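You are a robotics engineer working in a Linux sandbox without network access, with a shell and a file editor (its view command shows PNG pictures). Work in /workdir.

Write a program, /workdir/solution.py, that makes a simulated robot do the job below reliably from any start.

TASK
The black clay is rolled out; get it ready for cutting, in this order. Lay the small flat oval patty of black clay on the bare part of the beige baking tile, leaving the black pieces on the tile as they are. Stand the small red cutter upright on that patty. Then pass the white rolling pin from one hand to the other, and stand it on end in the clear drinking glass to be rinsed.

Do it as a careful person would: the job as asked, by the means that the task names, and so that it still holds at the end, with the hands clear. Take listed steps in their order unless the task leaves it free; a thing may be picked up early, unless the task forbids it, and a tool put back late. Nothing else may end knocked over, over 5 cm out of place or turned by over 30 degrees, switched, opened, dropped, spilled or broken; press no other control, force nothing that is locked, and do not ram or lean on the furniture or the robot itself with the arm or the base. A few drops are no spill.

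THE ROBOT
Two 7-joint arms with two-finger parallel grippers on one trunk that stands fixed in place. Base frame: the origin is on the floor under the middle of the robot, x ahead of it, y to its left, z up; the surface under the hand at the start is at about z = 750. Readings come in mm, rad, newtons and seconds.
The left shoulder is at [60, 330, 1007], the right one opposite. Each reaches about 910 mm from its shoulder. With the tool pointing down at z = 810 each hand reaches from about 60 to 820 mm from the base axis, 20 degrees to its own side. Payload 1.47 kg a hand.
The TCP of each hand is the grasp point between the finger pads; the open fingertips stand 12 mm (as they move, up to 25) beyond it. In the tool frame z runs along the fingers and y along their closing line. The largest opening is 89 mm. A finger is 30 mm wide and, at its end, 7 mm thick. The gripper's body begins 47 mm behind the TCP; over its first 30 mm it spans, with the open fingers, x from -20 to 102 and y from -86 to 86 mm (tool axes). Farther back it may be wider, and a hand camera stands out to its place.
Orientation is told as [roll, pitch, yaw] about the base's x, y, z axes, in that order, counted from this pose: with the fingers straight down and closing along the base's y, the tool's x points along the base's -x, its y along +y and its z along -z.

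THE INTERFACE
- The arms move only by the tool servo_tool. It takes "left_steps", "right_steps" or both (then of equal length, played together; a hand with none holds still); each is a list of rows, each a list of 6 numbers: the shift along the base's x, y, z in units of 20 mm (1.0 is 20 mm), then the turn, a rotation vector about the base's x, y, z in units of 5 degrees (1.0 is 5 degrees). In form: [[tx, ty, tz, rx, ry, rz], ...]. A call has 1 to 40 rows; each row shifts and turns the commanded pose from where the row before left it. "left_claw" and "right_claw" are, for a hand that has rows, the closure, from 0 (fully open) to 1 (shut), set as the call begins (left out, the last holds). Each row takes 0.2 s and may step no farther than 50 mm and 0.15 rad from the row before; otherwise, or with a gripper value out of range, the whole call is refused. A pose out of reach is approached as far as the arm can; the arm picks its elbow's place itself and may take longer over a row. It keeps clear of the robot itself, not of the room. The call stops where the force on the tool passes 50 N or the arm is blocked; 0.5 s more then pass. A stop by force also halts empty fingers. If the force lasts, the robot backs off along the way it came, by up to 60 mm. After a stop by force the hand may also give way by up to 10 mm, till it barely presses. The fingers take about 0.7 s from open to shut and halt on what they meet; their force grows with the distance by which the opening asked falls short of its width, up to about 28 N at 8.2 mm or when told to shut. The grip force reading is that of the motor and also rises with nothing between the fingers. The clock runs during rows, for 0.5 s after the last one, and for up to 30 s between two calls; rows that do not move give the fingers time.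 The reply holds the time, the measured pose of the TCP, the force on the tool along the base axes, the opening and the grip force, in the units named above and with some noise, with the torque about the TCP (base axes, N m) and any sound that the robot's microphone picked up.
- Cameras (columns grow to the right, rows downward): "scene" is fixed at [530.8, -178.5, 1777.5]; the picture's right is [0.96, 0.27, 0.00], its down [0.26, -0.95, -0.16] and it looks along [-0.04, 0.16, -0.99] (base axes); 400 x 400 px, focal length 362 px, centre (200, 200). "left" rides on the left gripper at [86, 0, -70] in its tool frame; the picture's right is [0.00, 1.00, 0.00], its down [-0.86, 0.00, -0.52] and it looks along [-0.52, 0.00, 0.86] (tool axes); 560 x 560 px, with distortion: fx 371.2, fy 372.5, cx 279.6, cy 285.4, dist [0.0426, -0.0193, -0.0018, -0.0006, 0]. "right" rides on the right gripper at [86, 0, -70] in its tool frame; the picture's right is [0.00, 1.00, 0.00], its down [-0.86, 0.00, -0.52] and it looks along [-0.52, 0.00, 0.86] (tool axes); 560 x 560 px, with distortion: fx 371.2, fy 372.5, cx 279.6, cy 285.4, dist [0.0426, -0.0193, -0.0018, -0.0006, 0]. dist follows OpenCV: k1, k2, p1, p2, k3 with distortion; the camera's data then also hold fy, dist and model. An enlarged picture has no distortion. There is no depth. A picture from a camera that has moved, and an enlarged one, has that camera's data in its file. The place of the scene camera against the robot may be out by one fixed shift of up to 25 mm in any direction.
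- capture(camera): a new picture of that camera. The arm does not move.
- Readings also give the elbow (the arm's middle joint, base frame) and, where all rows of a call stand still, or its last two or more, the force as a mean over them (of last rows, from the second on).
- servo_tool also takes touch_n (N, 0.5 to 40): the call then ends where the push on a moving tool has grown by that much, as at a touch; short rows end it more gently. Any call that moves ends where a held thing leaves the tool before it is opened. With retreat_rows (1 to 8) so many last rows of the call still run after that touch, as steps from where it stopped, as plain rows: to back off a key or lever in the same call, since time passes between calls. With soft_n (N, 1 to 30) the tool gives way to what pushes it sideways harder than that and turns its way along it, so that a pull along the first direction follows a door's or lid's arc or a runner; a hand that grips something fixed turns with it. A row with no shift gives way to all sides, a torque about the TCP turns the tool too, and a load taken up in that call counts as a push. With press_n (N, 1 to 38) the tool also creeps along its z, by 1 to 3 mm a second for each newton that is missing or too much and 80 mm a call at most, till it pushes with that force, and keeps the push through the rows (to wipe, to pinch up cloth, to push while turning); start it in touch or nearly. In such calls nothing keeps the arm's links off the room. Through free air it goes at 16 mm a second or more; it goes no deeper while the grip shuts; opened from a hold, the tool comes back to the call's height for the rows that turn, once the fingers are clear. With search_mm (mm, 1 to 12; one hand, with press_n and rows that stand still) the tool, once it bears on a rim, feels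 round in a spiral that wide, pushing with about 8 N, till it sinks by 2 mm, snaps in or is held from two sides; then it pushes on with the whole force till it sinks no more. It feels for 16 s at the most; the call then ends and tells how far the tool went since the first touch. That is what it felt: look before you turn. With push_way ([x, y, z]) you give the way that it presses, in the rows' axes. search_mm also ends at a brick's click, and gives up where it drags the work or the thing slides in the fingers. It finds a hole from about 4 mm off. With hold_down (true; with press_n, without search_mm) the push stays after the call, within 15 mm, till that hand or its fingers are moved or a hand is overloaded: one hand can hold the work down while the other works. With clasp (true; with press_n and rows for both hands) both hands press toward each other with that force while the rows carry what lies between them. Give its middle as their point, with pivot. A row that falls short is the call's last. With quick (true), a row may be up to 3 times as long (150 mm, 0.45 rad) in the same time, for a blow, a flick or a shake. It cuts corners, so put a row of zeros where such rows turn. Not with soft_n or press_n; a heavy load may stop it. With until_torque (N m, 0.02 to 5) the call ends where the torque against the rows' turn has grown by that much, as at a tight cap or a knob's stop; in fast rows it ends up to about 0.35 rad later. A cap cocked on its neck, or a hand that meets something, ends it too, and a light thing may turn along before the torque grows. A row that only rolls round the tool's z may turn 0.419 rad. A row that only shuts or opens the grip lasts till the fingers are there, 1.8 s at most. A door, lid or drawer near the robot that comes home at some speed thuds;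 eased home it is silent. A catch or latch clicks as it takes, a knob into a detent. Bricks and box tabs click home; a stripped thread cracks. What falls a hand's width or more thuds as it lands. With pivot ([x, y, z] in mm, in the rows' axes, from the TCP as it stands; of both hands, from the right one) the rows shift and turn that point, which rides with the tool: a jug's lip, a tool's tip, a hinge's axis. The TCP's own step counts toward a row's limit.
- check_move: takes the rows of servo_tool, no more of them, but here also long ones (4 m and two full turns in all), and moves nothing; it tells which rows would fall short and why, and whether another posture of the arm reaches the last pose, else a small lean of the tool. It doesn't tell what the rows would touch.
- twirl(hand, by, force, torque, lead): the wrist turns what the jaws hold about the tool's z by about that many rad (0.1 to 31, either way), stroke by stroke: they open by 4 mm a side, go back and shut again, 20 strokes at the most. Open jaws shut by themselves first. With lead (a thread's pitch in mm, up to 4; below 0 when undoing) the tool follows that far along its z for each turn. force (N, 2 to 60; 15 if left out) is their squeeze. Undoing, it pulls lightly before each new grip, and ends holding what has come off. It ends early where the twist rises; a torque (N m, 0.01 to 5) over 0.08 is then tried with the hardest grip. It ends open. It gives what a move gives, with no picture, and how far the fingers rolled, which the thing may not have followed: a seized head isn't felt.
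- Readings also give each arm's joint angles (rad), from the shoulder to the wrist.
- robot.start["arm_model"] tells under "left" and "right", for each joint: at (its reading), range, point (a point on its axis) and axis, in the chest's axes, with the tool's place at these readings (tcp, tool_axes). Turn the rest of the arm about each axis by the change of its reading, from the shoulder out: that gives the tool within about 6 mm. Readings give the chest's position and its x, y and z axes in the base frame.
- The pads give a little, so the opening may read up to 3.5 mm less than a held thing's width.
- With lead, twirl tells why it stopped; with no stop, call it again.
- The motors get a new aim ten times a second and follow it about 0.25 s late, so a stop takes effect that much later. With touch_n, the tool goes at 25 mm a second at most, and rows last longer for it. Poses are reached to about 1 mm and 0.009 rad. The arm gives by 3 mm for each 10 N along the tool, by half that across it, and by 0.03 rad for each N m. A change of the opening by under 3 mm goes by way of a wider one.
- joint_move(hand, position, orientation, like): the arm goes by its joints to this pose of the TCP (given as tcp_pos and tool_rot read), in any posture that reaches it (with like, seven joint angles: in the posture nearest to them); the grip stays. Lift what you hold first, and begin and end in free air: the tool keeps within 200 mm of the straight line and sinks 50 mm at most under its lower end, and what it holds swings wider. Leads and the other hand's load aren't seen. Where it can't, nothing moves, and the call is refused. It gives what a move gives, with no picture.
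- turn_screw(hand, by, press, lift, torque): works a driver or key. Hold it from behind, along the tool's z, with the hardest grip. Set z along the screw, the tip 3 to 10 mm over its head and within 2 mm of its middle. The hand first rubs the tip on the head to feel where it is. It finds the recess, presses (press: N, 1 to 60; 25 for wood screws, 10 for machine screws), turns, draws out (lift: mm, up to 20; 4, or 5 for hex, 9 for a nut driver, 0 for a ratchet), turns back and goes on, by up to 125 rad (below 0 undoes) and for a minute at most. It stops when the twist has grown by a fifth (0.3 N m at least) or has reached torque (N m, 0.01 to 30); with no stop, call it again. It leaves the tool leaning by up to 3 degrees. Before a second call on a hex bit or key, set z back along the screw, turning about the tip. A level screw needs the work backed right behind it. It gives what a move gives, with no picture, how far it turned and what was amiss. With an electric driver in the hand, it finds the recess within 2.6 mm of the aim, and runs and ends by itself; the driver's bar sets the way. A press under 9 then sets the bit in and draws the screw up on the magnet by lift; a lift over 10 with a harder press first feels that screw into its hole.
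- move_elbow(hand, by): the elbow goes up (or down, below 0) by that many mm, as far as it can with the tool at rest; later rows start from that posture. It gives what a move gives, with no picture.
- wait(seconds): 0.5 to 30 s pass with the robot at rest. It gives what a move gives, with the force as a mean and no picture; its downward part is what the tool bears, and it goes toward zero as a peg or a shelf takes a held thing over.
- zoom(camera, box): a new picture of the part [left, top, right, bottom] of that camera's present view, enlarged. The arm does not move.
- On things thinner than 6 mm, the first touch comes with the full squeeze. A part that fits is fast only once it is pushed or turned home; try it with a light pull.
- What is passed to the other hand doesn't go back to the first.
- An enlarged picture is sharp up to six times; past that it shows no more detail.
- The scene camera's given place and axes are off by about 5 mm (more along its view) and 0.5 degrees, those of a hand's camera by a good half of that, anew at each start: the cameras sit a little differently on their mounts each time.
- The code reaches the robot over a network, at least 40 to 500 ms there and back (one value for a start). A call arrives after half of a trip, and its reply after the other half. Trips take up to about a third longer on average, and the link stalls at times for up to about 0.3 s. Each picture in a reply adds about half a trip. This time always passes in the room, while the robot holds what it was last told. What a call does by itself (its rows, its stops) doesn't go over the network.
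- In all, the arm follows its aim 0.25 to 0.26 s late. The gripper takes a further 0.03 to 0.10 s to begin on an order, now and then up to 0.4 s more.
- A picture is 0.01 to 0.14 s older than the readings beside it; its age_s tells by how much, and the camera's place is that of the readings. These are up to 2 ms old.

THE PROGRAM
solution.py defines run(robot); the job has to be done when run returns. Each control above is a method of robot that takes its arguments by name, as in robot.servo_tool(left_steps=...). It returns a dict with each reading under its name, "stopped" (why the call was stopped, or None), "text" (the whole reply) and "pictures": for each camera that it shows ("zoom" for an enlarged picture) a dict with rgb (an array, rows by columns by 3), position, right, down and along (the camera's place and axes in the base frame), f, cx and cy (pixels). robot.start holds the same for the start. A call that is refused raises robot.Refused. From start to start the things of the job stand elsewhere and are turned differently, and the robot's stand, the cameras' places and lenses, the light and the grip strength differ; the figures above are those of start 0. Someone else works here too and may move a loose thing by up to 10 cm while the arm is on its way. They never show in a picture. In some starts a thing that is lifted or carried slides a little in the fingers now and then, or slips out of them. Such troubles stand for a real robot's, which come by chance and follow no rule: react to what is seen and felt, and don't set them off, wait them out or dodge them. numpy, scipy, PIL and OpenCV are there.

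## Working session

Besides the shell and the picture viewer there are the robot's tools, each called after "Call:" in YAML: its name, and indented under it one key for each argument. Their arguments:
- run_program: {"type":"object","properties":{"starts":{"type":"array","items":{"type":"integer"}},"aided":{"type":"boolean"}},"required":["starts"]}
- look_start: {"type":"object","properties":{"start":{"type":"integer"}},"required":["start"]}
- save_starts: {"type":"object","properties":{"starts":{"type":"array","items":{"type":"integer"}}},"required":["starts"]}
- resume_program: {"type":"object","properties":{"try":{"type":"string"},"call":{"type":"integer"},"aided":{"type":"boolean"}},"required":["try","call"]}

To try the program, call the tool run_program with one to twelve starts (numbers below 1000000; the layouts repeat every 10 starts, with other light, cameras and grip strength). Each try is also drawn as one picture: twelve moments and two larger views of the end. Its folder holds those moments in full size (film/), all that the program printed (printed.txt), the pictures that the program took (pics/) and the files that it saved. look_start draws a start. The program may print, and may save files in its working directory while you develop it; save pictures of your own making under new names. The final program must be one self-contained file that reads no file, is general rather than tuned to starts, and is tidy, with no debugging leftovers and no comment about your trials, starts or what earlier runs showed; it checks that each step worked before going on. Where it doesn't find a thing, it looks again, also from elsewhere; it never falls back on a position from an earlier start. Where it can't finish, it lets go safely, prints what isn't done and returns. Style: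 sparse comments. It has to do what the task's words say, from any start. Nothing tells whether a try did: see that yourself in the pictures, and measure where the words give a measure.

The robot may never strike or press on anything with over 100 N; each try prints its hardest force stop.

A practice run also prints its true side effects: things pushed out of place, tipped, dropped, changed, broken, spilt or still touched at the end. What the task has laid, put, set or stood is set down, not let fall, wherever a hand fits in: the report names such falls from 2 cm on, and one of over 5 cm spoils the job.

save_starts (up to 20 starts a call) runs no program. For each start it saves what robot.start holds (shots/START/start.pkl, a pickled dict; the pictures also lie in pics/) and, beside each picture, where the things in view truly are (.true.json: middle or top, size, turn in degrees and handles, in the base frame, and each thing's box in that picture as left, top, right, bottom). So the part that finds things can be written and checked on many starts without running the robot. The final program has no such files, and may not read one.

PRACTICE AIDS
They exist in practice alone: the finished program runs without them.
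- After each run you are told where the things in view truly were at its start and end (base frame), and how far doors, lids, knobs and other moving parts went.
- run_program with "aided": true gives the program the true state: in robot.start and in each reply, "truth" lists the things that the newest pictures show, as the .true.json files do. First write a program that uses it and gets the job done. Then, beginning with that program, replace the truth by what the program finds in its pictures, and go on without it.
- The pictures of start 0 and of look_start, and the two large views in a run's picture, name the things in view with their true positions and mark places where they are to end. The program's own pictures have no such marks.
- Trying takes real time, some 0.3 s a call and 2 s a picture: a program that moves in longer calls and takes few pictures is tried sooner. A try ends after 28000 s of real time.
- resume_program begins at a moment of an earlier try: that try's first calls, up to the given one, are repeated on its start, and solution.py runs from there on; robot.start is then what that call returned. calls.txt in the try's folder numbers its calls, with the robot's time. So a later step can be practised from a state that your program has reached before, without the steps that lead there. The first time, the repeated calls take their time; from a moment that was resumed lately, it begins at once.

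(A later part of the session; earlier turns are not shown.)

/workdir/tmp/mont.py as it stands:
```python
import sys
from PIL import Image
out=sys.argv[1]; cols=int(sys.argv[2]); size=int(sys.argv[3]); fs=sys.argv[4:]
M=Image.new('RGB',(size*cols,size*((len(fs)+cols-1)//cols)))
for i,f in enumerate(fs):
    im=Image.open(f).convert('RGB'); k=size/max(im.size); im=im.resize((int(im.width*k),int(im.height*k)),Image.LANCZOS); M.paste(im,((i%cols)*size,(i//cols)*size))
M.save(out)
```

```bash
cd /workdir; ls; ls tmp; cat tmp/collect.py
```

```text
pics
runs
shots
solution.py
start0
tmp
a.png
aided_v1.py
base.py
collect.py
crops.py
kin.py
m_left.png
m_right.png
m_scene.png
mont.py
summ.py
import numpy as np, pickle
from scipy.spatial.transform import Rotation as Rot
DOWN=np.diag([-1.,1.,-1.])
def axes(a): return Rot.from_euler('ZXY',[a[0],a[2] if len(a)>2 else 0,-a[1]],degrees=True).as_matrix()@DOWN
CAM=np.array([86.,0,-70]); LOOK=np.array([-0.516,0,0.857])
class Arm:
    def __init__(s,w,h): s.w=w; s.h=h
    def p(s): return np.array(s.w.last[s.h+'_tcp_pos'])
    def R(s): return Rot.from_euler('xyz',s.w.last[s.h+'_tool_rot']).as_matrix()@DOWN
    def o(s): return s.w.last[s.h+'_opening']
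    def home(s,p):
        s.w.last=s.w.r.joint_move(hand=s.h,position=p,orientation=[0,0,3.1415],like=[0.25,-0.2,0,2.0,0,1.3,0.2]); s.cp=np.array(p,float); s.a=np.array([180.,0]); s.cR=axes(s.a)
    def go(s,p,a=None,op=None,step=30,**k):
        a=s.a if a is None else np.array(a,float); p=np.array(p,float)
        n=int(max(1,np.ceil(np.linalg.norm(p-s.cp)/step),np.ceil(np.linalg.norm(a-s.a)/7)))
        rows=[]; P,R=s.cp,s.cR
        for i in range(1,n+1):
            q=s.cp+(p-s.cp)*i/n; Q=axes(s.a+(a-s.a)*i/n); rows.append(np.r_[(q-P)/20,Rot.from_matrix(Q@R.T).as_rotvec(degrees=True)/5].tolist()); P,R=q,Q
        if op is not None: k[s.h+'_claw']=1-op/89
        L=s.w.last=s.w.r.servo_tool(**{s.h+'_steps':rows},**k); s.cp,s.cR,s.a=p,R,a
        s.w.note(s.h)
        if L['stopped']:
            s.cp=s.p()
            if 'as much as' not in L['stopped']: raise Exception(L['stopped'])
    def fine(s,p):
        for i in range(2): s.go(s.cp+np.array(p)-s.p())
    def grip(s,op): s.go(s.cp,op=op)
    def aim(s,pt,a,d,**k):
        R=axes(a); s.go(np.array(pt)-d*R@LOOK-R@CAM,a,**k)
    def shot(s,tag,pt=None,half=50):
        if pt is None: r=s.w.r.capture(camera=s.h); pic=r['pictures'][s.h]
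        else:
            v=s.R().T@(np.array(pt)-s.p())-CAM; z=v@LOOK; u=279.6+371.2*v[1]/z; w=285.4+372.5*(v@[-.857,0,-.516])/z
            r=s.w.r.zoom(camera=s.h,box=[int(u-half),int(w-half),int(u+half),int(w+half)]); pic=r['pictures']['zoom']
        s.w.upd(r); s.w.shots.append(dict(tag=tag,pic=pic,tcp=s.p(),R=s.R(),o=s.o(),T=dict(s.w.T),hand=s.h))
class W:
    def __init__(s,r): s.r=r; s.last=r.start; s.T={}; s.shots=[]; s.log=open('log.txt','w',buffering=1); s.upd(r.start)
    def upd(s,r):
        for t in r.get('truth',[]):
            if t['name']=='baking tile' and 'top' not in t: continue
            s.T[t['name']]=t
    def note(s,h):
        s.upd(s.last); L=s.last; print(L['time_s'],h,L[h+'_tcp_pos'],L[h+'_elbow'],L[h+'_joint angles'][6],L[h+'_opening'],L['stopped'],*[(k[:5],s.T[k]['centre'],s.T[k].get('tilt')) for k in ('black clay patty','red dot cutter','rolling pin','rinse glass')],file=s.log)
def job(w):
    T=w.T; R=Arm(w,'right'); L=Arm(w,'left'); c=lambda n:np.array(T[n]['centre'])
    L.home([480,250,1100]); R.home([450,-230,1050])
    for a,d in [((180,-15),430),((250,-22),330),((185,-38),260),((110,-5),320),((170,0),280)]:
        R.aim([500,-220,750],a,d); R.shot('survey')
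    for pt,a,d in [((690,350,750),(180,-22),450),((720,200,750),(150,-40),420),((690,150,750),(230,-20),420),((690,80,750),(170,-31),450)]:
        L.aim(pt,a,d); L.shot('lsurvey')
    L.go([480,250,1100],(180,0))
    fold=lambda y:(y-85)%180+85
    k=np.array(T['black clay patty']['corners']); d=k[0]+k[1]-k[2]-k[3]; yaw=fold(np.degrees(np.arctan2(d[1],d[0]))); X=axes((yaw,0))[:,0]
    P=c('black clay patty'); R.go(np.r_[P[:2],835]-20*X,(yaw,0),op=29); R.shot('patty'); R.shot('pattyz',P,75); P=c('black clay patty')
    R.go([P[0],P[1],782]); R.fine([P[0],P[1],778]); R.go(R.cp+[0,0,-2]); R.grip(17); R.go(R.cp+[0,0,25],step=8); R.shot('pattyheld')
    t=np.array(T['baking tile']['top']); R.go(np.r_[t[:2],835]-40*X,step=15); R.shot('tile')
    R.go(np.r_[t[:2],790]); R.go(np.r_[t[:2],782.3],step=2); R.grip(28); R.go(np.r_[t[:2],835]-20*X,op=60); R.shot('patty2')
    pyaw=yaw; C=c('red dot cutter'); R.aim(C,(130,-20),230); R.shot('cutter0'); R.shot('cutter0z',C,47)
    yaw=fold(T['red dot cutter']['yaw']); X=axes((yaw,0))[:,0]
    R.go(np.r_[C[:2],825]-15*X,(yaw,0),op=24); R.shot('cutter'); R.shot('cutterz',C,47); C=c('red dot cutter'); u=-5*X
    R.go(np.r_[C[:2],782]+u,step=10); R.fine(np.r_[C[:2],778.3]+u); R.shot('cutterlow',C,47); R.grip(15); R.grip(9); R.shot('cuttergrip',C,47)
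    R.go(R.cp+[0,0,45],step=8); X=axes((pyaw,0))[:,0]; u=-5*X; P=c('black clay patty')
    R.go(np.r_[P[:2],825]-25*X,(pyaw,0),step=15); R.shot('patty3'); P=c('black clay patty'); R.shot('cutterheld',R.p()+R.R()@[5,0,22],47)
    R.go(np.r_[P[:2],800]+u,step=8); R.shot('cutterheld2',R.p()+R.R()@[5,0,22],47); assert R.o()>11
    k=T['red dot cutter']; q=R.p()+np.r_[P[:2]-k['centre'][:2],763+1.7-k['foot_top_z'][0]]
    R.fine(q+[0,0,2]); R.go(R.cp+q-R.p()); R.grip(20); R.go(R.cp+[0,0,35],step=8); R.go(np.r_[P[:2],835]-20*X,op=50); R.shot('cutteron'); R.shot('cutteronz',P+[0,0,8],75)
    R.go(R.cp+[0,0,60]); yaw=fold(T['rolling pin']['yaw']); X=axes((yaw,0))[:,0]; p=c('rolling pin')
    R.go(np.r_[p[:2],930]+20*X,(yaw,0),op=46); R.shot('pinhigh'); p=c('rolling pin'); R.go(np.r_[p[:2],820]); R.shot('pinlow')
    R.go(np.r_[p[:2],777],step=8); R.grip(0); R.go(R.cp+[0,0,40],step=10); R.shot('pinheld'); R.go(R.cp+[0,0,80],step=15); assert R.o()>20
    R.go([520,-200,930],(yaw/2+30,20)); R.go([560,0,940],(60,90)); R.shot('pinup')
    L.aim([566,11,1000],(145,-68),250,op=60); L.shot('hand0')
    r=T['rolling pin']; q=np.r_[r['centre'][:2],r['foot_top_z'][1]-26]; d=axes((145,-33))[:,2]
    L.go(q-90*d+[0,0,20],(145,-33)); L.shot('hand1')
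    r=T['rolling pin']; q=np.r_[r['centre'][:2],r['foot_top_z'][1]-26]
    L.go(q-50*d); L.go(q,step=10); L.shot('hand2'); L.grip(0); assert L.o()>20; R.grip(80); R.go(R.cp-90*R.cR[:,2]); L.go([560,0,1070]); L.shot('held'); R.shot('heldside')
    G=c('rinse glass'); az=np.degrees(np.arctan2(G[1]-330,G[0]-60)); X=np.array([np.cos(np.radians(az)),np.sin(np.radians(az)),0])
    L.go(np.r_[G[:2],1070]-70*X,(180+az,-33)); L.shot('glass'); G=c('rinse glass'); o=L.p()[:2]-c('rolling pin')[:2]
    L.go(np.r_[G[:2]+o,1060]); L.shot('glass2')
    L.go(np.r_[G[:2]+o,990],step=15); L.go(np.r_[G[:2]+o,945],step=2,touch_n=2); L.grip(34); L.grip(70); L.go(L.cp-90*L.cR[:,2],step=10); L.shot('end'); L.aim(G+[0,0,130],(180+az,-60),330); L.shot('end2')
def run(robot):
    w=W(robot)
    try: job(w)
    except Exception as e: print('EXC',repr(e))
    pickle.dump(w.shots,open('shots.pkl','wb'))
```

```bash
cd /workdir; for s in 10 12 13 14 16; do echo == $s; cut -c1-170 runs/010_start$s/log.txt | tail -n 8; done; cat tmp/kin.py
```

```text
== 10
18.8 right [519.3, -275.5, 960.6] [97.1, -230.5, 1286.4] 1.121 88.8 None ('black', [396.0, -257.0, 753.0], None) ('red d', [524.0, -243.0, 756.0], 0) ('rolli', [480.0, -3
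21.5 right [556.9, -229.5, 920.8] [147.1, -233.4, 1275.3] 0.119 88.8 None ('black', [396.0, -257.0, 753.0], None) ('red d', [524.0, -243.0, 756.0], 0) ('rolli', [480.0, -
24.2 left [707.6, 349.9, 1098.4] [195.2, 326.3, 1273.5] -0.068 88.7 None ('black', [396.0, -257.0, 753.0], None) ('red d', [524.0, -243.0, 756.0], 0) ('rolli', [480.0, -3
26.2 left [646.8, 242.5, 1057.8] [110.5, 325.6, 1301.7] -0.848 88.7 None ('black', [396.0, -257.0, 753.0], None) ('red d', [524.0, -243.0, 756.0], 0) ('rolli', [480.0, -3
29.4 left [705.0, 170.2, 1067.1] [258.9, 255.5, 1215.2] 1.239 88.7 None ('black', [396.0, -257.0, 753.0], None) ('red d', [524.0, -243.0, 756.0], 0) ('rolli', [480.0, -32
32.3 left [653.6, 85.9, 1095.5] [156.7, 293.5, 1285.1] 0.368 88.7 None ('black', [396.0, -257.0, 753.0], None) ('red d', [524.0, -243.0, 756.0], 0) ('rolli', [480.0, -320
34.9 left [477.9, 248.2, 1098.1] [62.7, 325.8, 1306.0] 0.187 88.7 None ('black', [396.0, -257.0, 753.0], None) ('red d', [524.0, -243.0, 756.0], 0) ('rolli', [480.0, -320
37.1 right [390.3, -258.0, 840.1] [70.9, -430.4, 1287.7] 0.447 28.9 stopped in row 7 (right hand): the arm was blocked (forearm on something outside); the commanded pose 
== 12
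19.2 right [521.6, -277.1, 960.8] [95.9, -231.6, 1286.8] 1.121 88.7 None ('black', [396.0, -257.0, 753.0], None) ('red d', [524.0, -243.0, 756.0], 0) ('rolli', [480.0, -3
22.2 right [556.4, -230.0, 920.4] [145.1, -232.8, 1275.2] 0.124 88.7 None ('black', [396.0, -257.0, 753.0], None) ('red d', [524.0, -243.0, 756.0], 0) ('rolli', [480.0, -
25.2 left [710.0, 350.7, 1096.0] [195.1, 324.8, 1269.4] -0.075 89.0 None ('black', [396.0, -257.0, 753.0], None) ('red d', [524.0, -243.0, 756.0], 0) ('rolli', [480.0, -3
27.6 left [646.1, 247.1, 1053.0] [106.4, 328.6, 1298.8] -0.864 89.0 None ('black', [396.0, -257.0, 753.0], None) ('red d', [524.0, -243.0, 756.0], 0) ('rolli', [480.0, -3
31.1 left [705.7, 168.6, 1065.9] [256.0, 251.5, 1212.8] 1.239 89.0 None ('black', [396.0, -257.0, 753.0], None) ('red d', [524.0, -243.0, 756.0], 0) ('rolli', [480.0, -32
34.0 left [653.7, 87.4, 1095.5] [154.1, 294.8, 1284.3] 0.367 89.0 None ('black', [396.0, -257.0, 753.0], None) ('red d', [524.0, -243.0, 756.0], 0) ('rolli', [480.0, -320
36.8 left [479.3, 249.8, 1099.9] [63.6, 331.5, 1305.1] 0.185 89.0 None ('black', [396.0, -257.0, 753.0], None) ('red d', [524.0, -243.0, 756.0], 0) ('rolli', [480.0, -320
39.0 right [391.4, -259.6, 839.4] [70.1, -428.1, 1285.5] 0.442 28.9 stopped in row 7 (right hand): the arm was blocked (forearm on something outside); the commanded pose 
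== 13
67.0 right [480.5, -97.6, 794.4] [134.7, -182.1, 1255.4] -0.052 12.9 None ('black', [486.0, -95.0, 759.0], None) ('red d', [486.0, -96.0, 773.0], 0) ('rolli', [476.0, -31
67.8 right [481.1, -95.2, 794.5] [137.2, -182.6, 1251.0] -0.051 12.9 None ('black', [486.0, -95.0, 759.0], None) ('red d', [486.0, -94.0, 774.0], 0) ('rolli', [476.0, -31
68.5 right [480.2, -96.2, 793.1] [137.2, -182.6, 1251.0] -0.054 12.9 None ('black', [486.0, -95.0, 759.0], None) ('red d', [486.0, -95.0, 772.0], 0) ('rolli', [476.0, -31
69.5 right [480.2, -96.2, 793.1] [137.2, -182.6, 1251.0] -0.054 20.3 None ('black', [486.0, -95.0, 759.0], None) ('red d', [485.0, -95.0, 769.0], 6) ('rolli', [476.0, -31
71.1 right [480.7, -96.2, 827.8] [126.3, -197.8, 1265.0] 0.003 20.3 None ('black', [486.0, -95.0, 759.0], None) ('red d', [485.0, -95.0, 769.0], 6) ('rolli', [476.0, -316
71.9 right [465.7, -99.3, 833.2] [114.5, -212.7, 1272.4] 0.045 50.6 None ('black', [486.0, -95.0, 759.0], None) ('red d', [485.0, -95.0, 769.0], 6) ('rolli', [476.0, -316
73.1 right [466.3, -99.1, 893.2] [104.8, -257.8, 1293.8] 0.194 50.6 None ('black', [486.0, -95.0, 759.0], None) ('red d', [485.0, -95.0, 769.0], 6) ('rolli', [476.0, -316
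76.0 right [486.8, -263.1, 919.7] [98.0, -363.3, 1302.0] 0.298 46.4 stopped in row 8 (right hand): the arm was blocked (forearm on something outside); the commanded pose 
== 14
18.7 right [521.4, -276.1, 960.7] [97.4, -229.8, 1283.8] 1.119 89.1 None ('black', [396.0, -207.0, 753.0], None) ('red d', [524.0, -193.0, 756.0], 0) ('rolli', [475.0, -3
21.5 right [558.1, -229.3, 919.0] [150.7, -233.8, 1275.4] 0.113 89.1 None ('black', [396.0, -207.0, 753.0], None) ('red d', [524.0, -193.0, 756.0], 0) ('rolli', [475.0, -
25.1 left [706.9, 349.9, 1097.5] [193.5, 330.7, 1273.9] -0.061 88.7 None ('black', [396.0, -207.0, 753.0], None) ('red d', [524.0, -193.0, 756.0], 0) ('rolli', [475.0, -3
27.2 left [644.0, 242.5, 1056.1] [105.4, 326.4, 1301.6] -0.845 88.7 None ('black', [396.0, -207.0, 753.0], None) ('red d', [524.0, -193.0, 756.0], 0) ('rolli', [475.0, -3
30.8 left [705.1, 168.3, 1067.0] [262.3, 254.3, 1212.4] 1.25 88.7 None ('black', [396.0, -207.0, 753.0], None) ('red d', [524.0, -193.0, 756.0], 0) ('rolli', [475.0, -324
34.4 left [654.2, 86.1, 1094.4] [156.2, 296.2, 1287.3] 0.377 88.7 None ('black', [396.0, -207.0, 753.0], None) ('red d', [524.0, -193.0, 756.0], 0) ('rolli', [475.0, -324
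37.0 left [479.9, 249.4, 1099.3] [63.7, 326.0, 1306.5] 0.18 88.7 None ('black', [396.0, -207.0, 753.0], None) ('red d', [524.0, -193.0, 756.0], 0) ('rolli', [475.0, -324.
39.0 right [432.9, -215.9, 860.8] [98.3, -377.1, 1295.5] 0.447 28.6 stopped in row 7 (right hand): the arm was blocked (forearm on something outside); the commanded pose 
== 16
20.3 right [520.0, -277.5, 958.7] [100.5, -228.7, 1289.0] 1.117 88.9 None ('black', [396.0, -207.0, 753.0], None) ('red d', [524.0, -193.0, 756.0], 0) ('rolli', [430.0, -
23.4 right [557.8, -230.6, 920.4] [148.0, -231.5, 1274.2] 0.112 88.9 None ('black', [396.0, -207.0, 753.0], None) ('red d', [524.0, -193.0, 756.0], 0) ('rolli', [430.0, -
26.6 left [707.1, 351.1, 1097.4] [194.6, 331.3, 1271.9] -0.061 89.1 None ('black', [396.0, -207.0, 753.0], None) ('red d', [524.0, -193.0, 756.0], 0) ('rolli', [430.0, -3
28.8 left [644.2, 243.8, 1056.4] [104.6, 324.4, 1302.0] -0.843 89.1 None ('black', [396.0, -207.0, 753.0], None) ('red d', [524.0, -193.0, 756.0], 0) ('rolli', [430.0, -3
32.6 left [705.2, 167.9, 1066.2] [259.8, 253.6, 1216.0] 1.255 89.1 None ('black', [396.0, -207.0, 753.0], None) ('red d', [524.0, -193.0, 756.0], 0) ('rolli', [430.0, -30
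35.6 left [653.5, 86.8, 1095.4] [156.6, 296.8, 1286.9] 0.377 89.1 None ('black', [396.0, -207.0, 753.0], None) ('red d', [524.0, -193.0, 756.0], 0) ('rolli', [430.0, -307
38.4 left [477.3, 249.8, 1099.4] [58.2, 325.3, 1305.5] 0.175 89.1 None ('black', [396.0, -207.0, 753.0], None) ('red d', [524.0, -193.0, 756.0], 0) ('rolli', [430.0, -307
41.2 right [430.3, -217.2, 858.6] [93.8, -366.2, 1298.5] 0.394 28.7 stopped in row 7 (right hand): the arm was blocked (forearm on something outside); the commanded pose 
import numpy as np, pickle
from scipy.spatial.transform import Rotation as Rot
from scipy.optimize import least_squares
S=pickle.load(open('/workdir/shots/0/start.pkl','rb')); M=S['arm_model']; C=np.array([0,0,1007.])
R0=np.diag([-1.,1.,-1.])
def ori(yaw=0,tilt=0):
    return (Rot.from_euler('z',yaw,degrees=True)*Rot.from_euler('y',-tilt,degrees=True)).as_matrix()@R0
def fk(h,q):
    m=M[h]; R=np.eye(3); t=np.zeros(3); pts=[]
    for a,p,q0,qq in zip(m['axis'],m['point'],m['at'],q):
        a=np.array(a)/np.linalg.norm(a); p=np.array(p); pts.append(R@p+t+C)
        Q=Rot.from_rotvec(a*(qq-q0)).as_matrix(); t=t+R@(p-Q@p); R=R@Q
    return R@np.array(m['tcp'])+t+C, R@np.array(m['tool_axes']).T, np.array(pts)
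def ik(h,p,R,q0):
    lo,hi=np.array(M[h]['range']).T
    def f(q):
        a,b,_=fk(h,q); return np.r_[a-p,200*Rot.from_matrix(b@R.T).as_rotvec(),0.3*(q-q0)]
    r=least_squares(f,np.clip(q0,lo+.06,hi-.06),bounds=(lo+.05,hi-.05)); return r.x,np.linalg.norm(r.fun[:6])
def path(h,way,q=None,n=12):
    q=np.array(M[h]['at']) if q is None else q
    for p,R in way:
        p0,Ra,_=fk(h,q); w=Rot.from_matrix(R@Ra.T).as_rotvec(); worst=0
        for k in range(1,n+1):
            q,e=ik(h,p0+(np.array(p)-p0)*k/n,Rot.from_rotvec(w*k/n).as_matrix()@Ra,q); worst=max(worst,e)
        print(h,p,'err %.1f worst %.1f'%(e,worst),np.round(q,2),'elbow',np.round(fk(h,q)[2][3]),'wrist',np.round(fk(h,q)[2][5]))
    return q
if __name__=='__main__':
    path('right',[([480,-320,790],ori(90,0)),([520,-200,930],ori(70,30)),([560,0,940],ori(60,90))])
    path('right',[([480,-320,790],ori(0,0)),([520,-200,930],ori(40,30)),([560,0,940],ori(60,90))])
    path('right',[([480,-320,790],ori(180,0)),([520,-200,930],ori(220,-30)),([560,0,940],ori(240,-90))])
    q=path('left',[([450,200,1100],ori(90,0)),([550,200,1100],ori(170,-31)),([560,0,1030],ori(145,-31))])
    for g in ([690,120],[808,326],[850,326],[870,130],[900,326]):
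        for t in (25,31,40,50):
            az=np.degrees(np.arctan2(g[1]-330,g[0]-60)); qq,e=ik('left',np.array(g+[1055]),ori(180+az,-t),q); print(g,t,round(e,1),end=' | ')
        print()
```

```bash
cd /workdir; python3 - <<'E'
import re,numpy as np,pickle
for s in range(10,20):
    rows=[]
    for l in open(f'runs/010_start{s}/log.txt'):
        m=re.match(r'(\S+) right \[(.*?)\] \[(.*?)\]',l)
        if m: rows.append([float(m[1])]+eval('['+m[2]+']')+eval('['+m[3]+']'))
    r=np.array(rows); i=np.argsort(r[:,5])[:3]
    print(s,[list(np.round(r[k]).astype(int).tolist()) for k in i])
S=pickle.load(open('shots/0/start.pkl','rb'))
print(S['arm_model']['right'])
print(S.keys())
E
cat runs/010_start11/log.txt | cut -c1-100 | head -70
```

```text
10 [[37, 390, -258, 840, 71, -430, 1288], [13, 498, -221, 980, 58, -342, 1304], [9, 554, -219, 1071, 80, -322, 1305]]
11 [[13, 499, -221, 979, 62, -344, 1303], [9, 554, -221, 1074, 80, -326, 1305], [16, 445, -224, 901, -11, -292, 1295]]
12 [[39, 391, -260, 839, 70, -428, 1286], [12, 498, -222, 979, 58, -345, 1304], [9, 555, -219, 1075, 82, -322, 1304]]
13 [[76, 487, -263, 920, 98, -363, 1302], [36, 426, -209, 834, 104, -351, 1296], [12, 498, -220, 979, 58, -342, 1304]]
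14 [[39, 433, -216, 861, 98, -377, 1296], [12, 500, -221, 979, 62, -344, 1302], [9, 554, -220, 1074, 80, -325, 1305]]
15 [[14, 499, -220, 979, 58, -344, 1303], [10, 554, -221, 1074, 78, -326, 1304], [113, 512, -307, 896, 124, -300, 1296]]
16 [[41, 430, -217, 859, 94, -366, 1298], [13, 499, -220, 978, 58, -341, 1303], [10, 554, -221, 1074, 82, -324, 1303]]
17 [[12, 499, -222, 979, 60, -344, 1305], [9, 554, -220, 1075, 80, -324, 1303], [15, 444, -224, 899, -11, -294, 1294]]
18 [[80, 467, -343, 776, 155, -424, 1272], [76, 486, -343, 930, 86, -423, 1291], [81, 467, -343, 776, 157, -422, 1270]]
19 [[13, 499, -222, 980, 59, -342, 1304], [9, 555, -220, 1074, 80, -325, 1305], [16, 443, -224, 901, -15, -296, 1295]]
{'at': [-1.06832, -0.68207, 0.55885, 1.97135, 0.34715, 1.76139, 2.59356], 'range': [[-3.05433, 3.05433], [-2.02458, 2.05949], [-3.05433, 3.05433], [-0.05236, 3.15905], [-3.05433, 3.05433], [-1.65806, 3.10669], [-3.05433, 3.05433]], 'point': [[60.0, -330.0, 0.0], [60.0, -330.0, 0.0], [-28.9, -168.1, 227.5], [12.1, -185.0, 255.5], [301.1, -330.5, 391.9], [301.1, -330.5, 391.9], [366.0, -370.1, 294.9]], 'axis': [[0.0, 0.0, 1.0], [0.8764, 0.4816, 0.0], [-0.3036, 0.5525, 0.7763], [0.5449, 0.769, -0.3342], [0.8381, -0.5115, 0.1894], [0.521, 0.8536, -0.0001], [-0.0001, -0.0001, -1.0]], 'slides': [False, False, False, False, False, False, False], 'tcp': [366.0, -370.1, 145.1], 'tool_axes': [[-1.0, -0.0001, 0.0001], [-0.0001, 1.0, -0.0001], [-0.0001, -0.0001, -1.0]]}
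dict_keys(['stopped', 'text', 'time_s', 'left_tcp_pos', 'left_tool_rot', 'left_wrist_force', 'left_moment', 'left_opening', 'left_gripper_force', 'left_joint angles', 'left_elbow', 'right_tcp_pos', 'right_tool_rot', 'right_wrist_force', 'right_moment', 'right_opening', 'right_gripper_force', 'right_joint angles', 'right_elbow', 'chest position', 'chest axes', 'pictures', 'arm_model'])
9.3 right [554.0, -220.6, 1074.5] [79.6, -325.9, 1305.2] 0.267 88.9 None ('black', [496.0, -257.0, 7
12.8 right [499.0, -220.8, 978.6] [62.0, -344.5, 1303.3] -1.325 88.9 None ('black', [496.0, -257.0, 
16.0 right [444.8, -224.4, 900.8] [-10.8, -291.8, 1294.8] -0.082 88.9 None ('black', [496.0, -257.0,
19.8 right [522.1, -277.5, 960.9] [98.0, -230.8, 1284.9] 1.126 88.9 None ('black', [496.0, -257.0, 7
22.9 right [556.8, -230.7, 919.8] [147.2, -232.4, 1277.5] 0.113 88.9 None ('black', [496.0, -257.0, 
26.1 left [708.0, 351.6, 1097.4] [196.0, 329.9, 1270.8] -0.068 88.6 None ('black', [496.0, -257.0, 7
28.3 left [644.4, 243.4, 1055.3] [105.6, 324.8, 1299.7] -0.846 88.6 None ('black', [496.0, -257.0, 7
32.0 left [706.0, 169.1, 1067.1] [260.8, 253.9, 1214.8] 1.248 88.6 None ('black', [496.0, -257.0, 75
35.0 left [653.6, 87.0, 1095.7] [153.5, 295.9, 1286.3] 0.368 88.6 None ('black', [496.0, -257.0, 753
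37.9 left [479.0, 250.9, 1097.7] [59.0, 325.4, 1303.4] 0.178 88.6 None ('black', [496.0, -257.0, 753
39.7 right [474.5, -260.5, 833.5] [120.8, -283.7, 1293.7] -0.152 28.3 None ('black', [496.0, -257.0,
41.8 right [495.1, -255.9, 782.8] [162.6, -222.4, 1266.0] -0.38 28.3 None ('black', [496.0, -257.0, 
42.9 right [496.1, -257.3, 777.5] [166.5, -223.5, 1262.8] -0.4 28.3 None ('black', [496.0, -257.0, 7
43.9 right [496.1, -257.1, 777.6] [165.6, -222.6, 1265.0] -0.4 28.3 None ('black', [496.0, -257.0, 7
44.9 right [496.1, -257.2, 776.1] [166.2, -221.2, 1262.1] -0.405 28.3 None ('black', [496.0, -257.0,
46.1 right [496.2, -257.1, 776.2] [166.2, -221.2, 1262.1] -0.403 18.3 None ('black', [496.0, -257.0,
47.7 right [496.7, -258.2, 801.1] [153.6, -234.7, 1274.6] -0.346 18.3 None ('black', [496.0, -258.0,
50.6 right [496.8, -152.1, 833.7] [136.5, -217.2, 1271.3] -0.08 18.3 None ('black', [497.0, -153.0, 
52.5 right [537.4, -146.1, 789.6] [174.7, -175.6, 1235.5] -0.201 18.3 None ('black', [537.0, -146.0,
54.2 right [537.3, -145.5, 782.3] [174.3, -174.9, 1232.8] -0.209 18.3 None ('black', [537.0, -146.0,
55.4 right [537.2, -145.5, 782.3] [174.3, -174.9, 1232.8] -0.209 28.0 None ('black', [537.0, -146.0,
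56.6 right [517.0, -148.3, 833.8] [147.8, -205.1, 1262.0] -0.108 59.6 None ('black', [537.0, -146.0,
60.0 right [616.2, -233.2, 886.9] [156.0, -141.5, 1213.4] 0.803 59.6 None ('black', [537.0, -146.0, 
63.2 right [622.7, -229.4, 825.5] [225.1, -155.7, 1186.9] 1.25 23.8 None ('black', [537.0, -146.0, 7
65.9 right [622.6, -238.8, 781.6] [237.7, -151.3, 1169.4] 1.196 23.8 None ('black', [537.0, -146.0, 
67.0 right [625.2, -237.8, 778.8] [237.5, -154.6, 1168.6] 1.196 23.8 None ('black', [537.0, -146.0, 
68.0 right [623.3, -237.7, 778.7] [236.8, -151.8, 1164.8] 1.194 23.8 None ('black', [537.0, -146.0, 
69.7 right [623.1, -237.9, 778.6] [236.8, -151.8, 1164.8] 1.194 15.2 None ('black', [537.0, -146.0, 
70.9 right [623.1, -237.8, 778.6] [236.8, -151.8, 1164.8] 1.194 12.9 None ('black', [537.0, -146.0, 
73.4 right [624.2, -238.6, 822.2] [224.9, -158.7, 1185.8] 1.23 12.9 None ('black', [537.0, -146.0, 7
77.2 right [510.2, -150.1, 825.4] [143.8, -203.1, 1266.1] -0.131 12.9 None ('black', [537.0, -146.0,
80.0 right [530.3, -147.7, 799.3] [170.1, -188.9, 1242.3] -0.187 12.9 None ('black', [537.0, -146.0,
81.4 right [532.8, -146.1, 795.1] [171.7, -183.7, 1243.0] -0.194 12.9 None ('black', [537.0, -146.0,
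82.4 right [532.6, -147.2, 794.1] [170.0, -186.2, 1241.6] -0.195 12.9 None ('black', [537.0, -146.0,
83.4 right [532.6, -147.2, 794.1] [167.1, -181.7, 1238.6] -0.195 12.9 None ('black', [537.0, -146.0,
84.7 right [532.7, -146.1, 794.3] [169.1, -181.7, 1242.4] -0.195 20.0 None ('black', [537.0, -146.0,
86.5 right [532.2, -145.6, 829.9] [154.6, -196.0, 1251.6] -0.148 20.5 None ('black', [537.0, -146.0,
88.0 right [516.7, -150.3, 835.2] [145.4, -204.4, 1261.4] -0.117 50.3 None ('black', [537.0, -146.0,
90.2 right [512.8, -149.8, 896.3] [126.1, -240.6, 1282.3] 0.003 49.6 None ('black', [537.0, -146.0, 
92.6 right [600.8, -345.0, 930.5] [194.5, -245.6, 1258.5] -0.344 46.5 None ('black', [537.0, -146.0,
94.6 right [579.5, -345.9, 818.8] [216.7, -228.6, 1237.1] -0.45 46.5 None ('black', [537.0, -146.0, 
97.1 right [580.8, -345.1, 775.6] [237.9, -219.5, 1217.3] -0.508 45.9 None ('black', [537.0, -146.0,
98.5 right [580.9, -345.0, 776.0] [238.6, -215.9, 1220.2] -0.508 27.2 None ('black', [537.0, -146.0,
100.2 right [581.7, -345.4, 816.3] [221.8, -227.1, 1236.1] -0.454 27.2 None ('black', [537.0, -146.0
102.6 right [581.2, -345.3, 896.4] [185.8, -245.8, 1260.1] -0.358 27.2 None ('black', [537.0, -146.0
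105.5 right [518.2, -201.0, 929.4] [150.7, -233.0, 1273.9] 0.78 27.7 None ('black', [537.0, -146.0, 
109.2 right [559.0, -1.1, 939.0] [164.5, -215.6, 1259.8] 0.513 27.7 None ('black', [537.0, -146.0, 7
112.7 left [471.7, 78.7, 1092.6] [13.9, 403.0, 1292.7] -0.206 59.8 None ('black', [537.0, -146.0, 75
115.2 left [528.4, 44.1, 1119.3] [60.6, 333.4, 1304.7] -0.099 59.8 None ('black', [537.0, -146.0, 75
117.1 left [546.9, 30.7, 1063.6] [86.6, 314.6, 1302.5] -0.112 59.8 None ('black', [537.0, -146.0, 75
119.0 left [569.3, 14.7, 1022.7] [116.7, 292.6, 1295.9] -0.122 59.8 None ('black', [537.0, -146.0, 7
121.4 left [569.2, 15.2, 1021.8] [116.7, 292.6, 1295.9] -0.124 27.6 None ('black', [537.0, -146.0, 7
122.8 right [559.1, -0.3, 939.5] [166.7, -217.3, 1261.6] 0.515 79.7 None ('black', [537.0, -146.0, 7
124.2 right [514.4, -79.1, 938.0] [144.8, -259.8, 1282.1] 0.443 79.7 None ('black', [537.0, -146.0, 
125.4 left [559.1, -0.0, 1067.4] [104.3, 298.4, 1298.9] -0.049 27.6 None ('black', [537.0, -146.0, 7
128.7 left [703.3, 148.1, 1069.4] [176.4, 288.5, 1278.3] -0.038 27.6 None ('black', [537.0, -146.0, 
130.8 left [771.0, 129.5, 1058.3] [238.3, 260.9, 1236.4] -0.077 27.2 None ('black', [537.0, -146.0, 
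133.1 left [771.9, 129.6, 988.5] [243.8, 258.7, 1226.5] -0.094 27.2 None ('black', [537.0, -146.0, 7
137.3 left [772.2, 129.3, 960.1] [247.7, 258.5, 1224.7] -0.101 27.2 stopped in row 17 (left hand): t
138.5 left [772.2, 128.3, 960.2] [249.5, 255.5, 1225.0] -0.099 34.6 None ('black', [537.0, -146.0, 7
139.9 left [772.2, 128.3, 960.3] [249.5, 255.5, 1225.0] -0.099 70.3 None ('black', [537.0, -146.0, 7
142.8 left [724.0, 141.9, 1033.6] [197.9, 276.8, 1266.6] -0.07 70.3 None ('black', [537.0, -146.0, 7
145.3 left [632.1, 167.3, 1104.7] [83.2, 326.4, 1304.9] 0.253 70.3 None ('black', [537.0, -146.0, 75
```

```bash
cd /workdir; ls runs/010_start10 runs/010_start10/film; cat runs/010_start10/printed.txt | tail -5
```

```text
runs/010_start10:
calls.txt
film
film.png
log.txt
pics
printed.txt
shots.pkl
solution.py

runs/010_start10/film:
00_0s.png
01_8s.png
02_8s.png
03_16s.png
04_16s.png
05_22s.png
06_22s.png
07_29s.png
08_29s.png
09_35s.png
10_35s.png
11_37s.png
EXC Exception('stopped in row 7 (right hand): the arm was blocked (forearm on something outside); the commanded pose is now the measured one')
```

```bash
cd /workdir; python3 tmp/mont.py tmp/a.png 2 640 runs/010_start10/film/11_37s.png runs/010_start13/film/11_*.png runs/010_start14/film/11_*.png runs/010_start16/film/11_*.png; for s in 10 11 12 13 14 15 16 17 18 19; do head -1 runs/010_start$s/log.txt | grep -o "('black', \[[^]]*\]"; done
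```

```text
('black', [396.0, -257.0, 753.0]
('black', [496.0, -257.0, 753.0]
('black', [396.0, -257.0, 753.0]
('black', [446.0, -207.0, 753.0]
('black', [396.0, -207.0, 753.0]
('black', [496.0, -207.0, 753.0]
('black', [396.0, -207.0, 753.0]
('black', [496.0, -257.0, 753.0]
('black', [446.0, -257.0, 753.0]
('black', [496.0, -257.0, 753.0]
```

View /workdir/tmp/a.png

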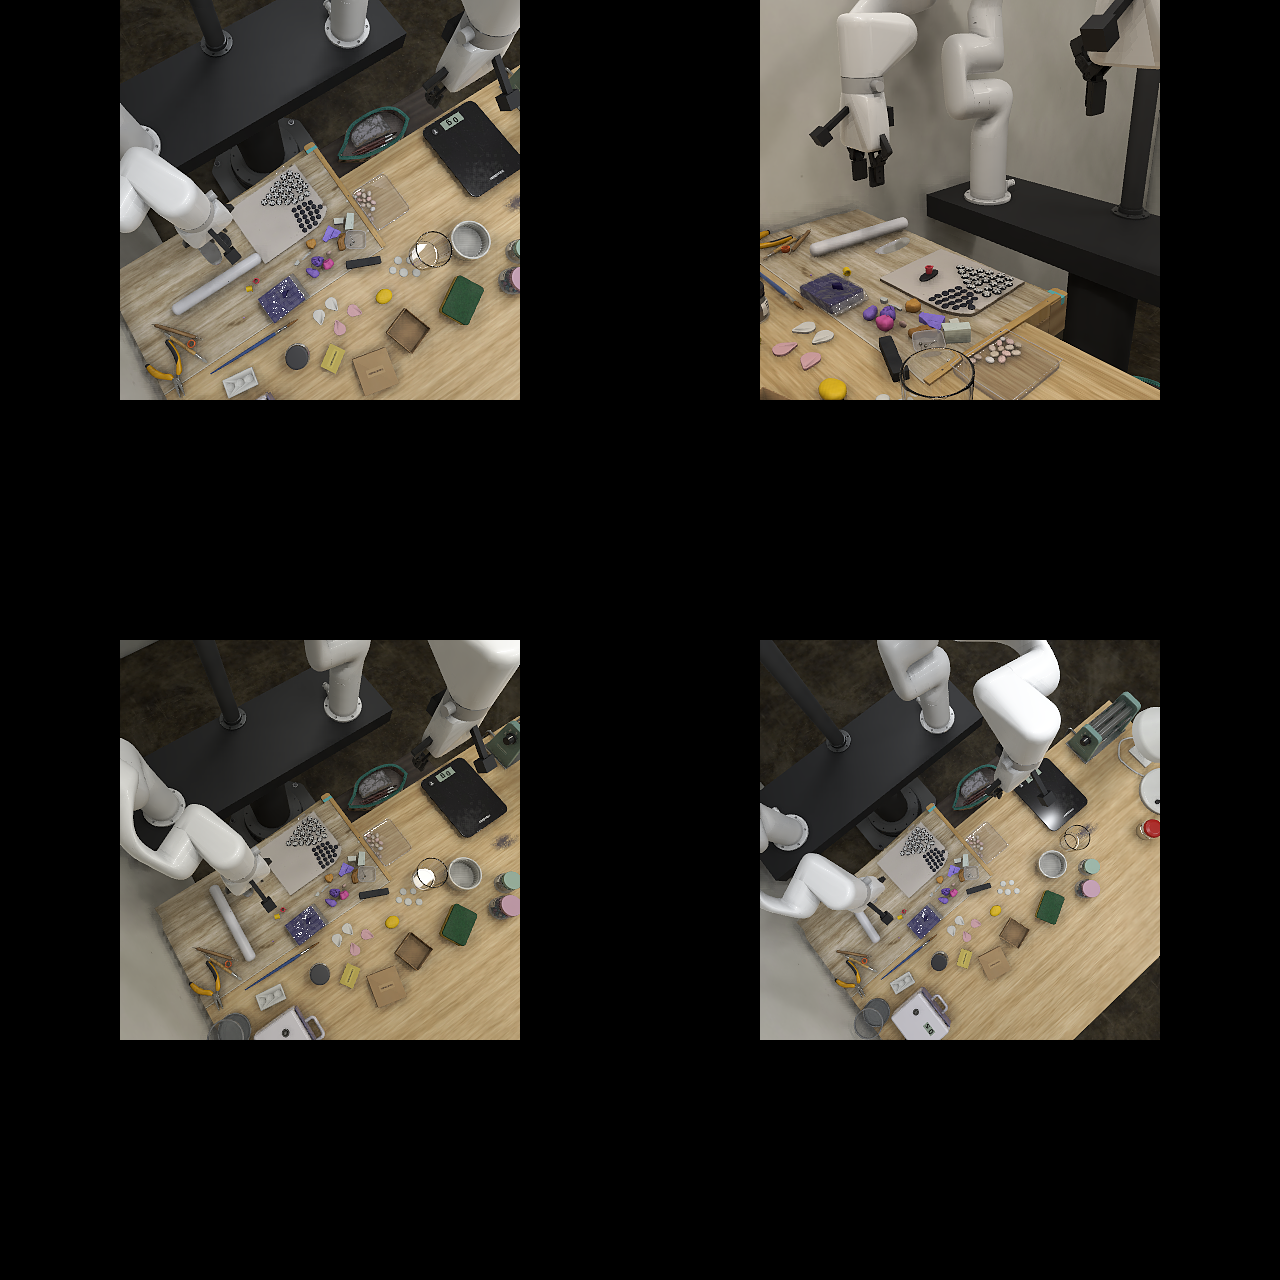

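```bash
cd /workdir; cat > tmp/show.py <<'E'
import sys,pickle,numpy as np,cv2
def mont(ims,cols,size,out='/workdir/tmp/a.png',labels=None):
    rows=(len(ims)+cols-1)//cols; M=np.zeros((rows*size,cols*size,3),np.uint8)
    for i,im in enumerate(ims):
        if im.dtype!=np.uint8: im=np.clip(im,0,255).astype(np.uint8)
        if im.ndim==2: im=np.dstack([im]*3)
        s=size/max(im.shape[:2]); im=cv2.resize(im,None,fx=s,fy=s,interpolation=cv2.INTER_AREA if s<1 else cv2.INTER_LINEAR)[:size,:size].copy()
        if labels: cv2.putText(im,str(labels[i]),(3,13),0,0.45,(0,255,0),1)
        M[i//cols*size:i//cols*size+im.shape[0],i%cols*size:i%cols*size+im.shape[1]]=im
    cv2.imwrite(out,M[...,::-1])
if __name__=='__main__':
    ims=[];lab=[]
    for f in sys.argv[3].split(','):
        for s in pickle.load(open(f'/workdir/runs/{f}/shots.pkl','rb')):
            if s['tag'] in sys.argv[4:]: ims.append(np.array(s['pic']['rgb'])); lab.append(f[9:]+s['tag'])
    mont(ims,int(sys.argv[1]),int(sys.argv[2]),labels=lab)
E
python3 tmp/show.py 3 420 010_start11 survey lsurvey; head -5 runs/010_start11/calls.txt | cut -c1-200; python3 -c "
import pickle
s=pickle.load(open('/workdir/runs/010_start11/shots.pkl','rb'))
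print({k:v for k,v in s[0]['pic'].items() if k!='rgb'}); print({k:v for k,v in s[10]['pic'].items() if k!='rgb'}); print(s[0]['T'].keys())"; nproc; python3 -c "import cv2,scipy,numpy;print(cv2.__version__,scipy.__version__,numpy.__version__)"
```

```text
1 3.9 s joint_move
2 7.7 s joint_move
3 9.3 s servo_tool
4 9.7 s capture
5 12.8 s servo_tool
{'position': array([ 619.2, -220.7, 1164.3]), 'right': array([ 9.e-04, -1.e+00,  5.e-03]), 'down': array([-9.596e-01,  6.000e-04,  2.815e-01]), 'along': array([-0.2815, -0.0051, -0.9595]), 'f': 371.2, 'cx': 279.6, 'cy': 285.4, 'fy': 372.5, 'dist': array([ 0.0426, -0.0193, -0.0018, -0.0006,  0.    ]), 'model': 'radial', 'age_s': 0.027}
{'position': array([ 559.5, -245.6,  904. ]), 'right': array([ 0.176 , -0.9844,  0.0032]), 'down': array([-0.8424, -0.1489,  0.5178]), 'along': array([-0.5092, -0.0938, -0.8555]), 'f': 1388.6, 'cx': 278.2, 'cy': 473.6, 'age_s': 0.043}
dict_keys(['black clay patty', 'baking tile', 'red dot cutter', 'rolling pin', 'rinse glass', 'daisy charm', 'dark purple clay offcut', 'yellow dot cutter', 'oval steel scraper', 'white clay offcut', 'two-flower charm', 'wrapped purple clay block', 'plain black clay disc'])
2
4.12.0 1.16.1 2.3.5
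```

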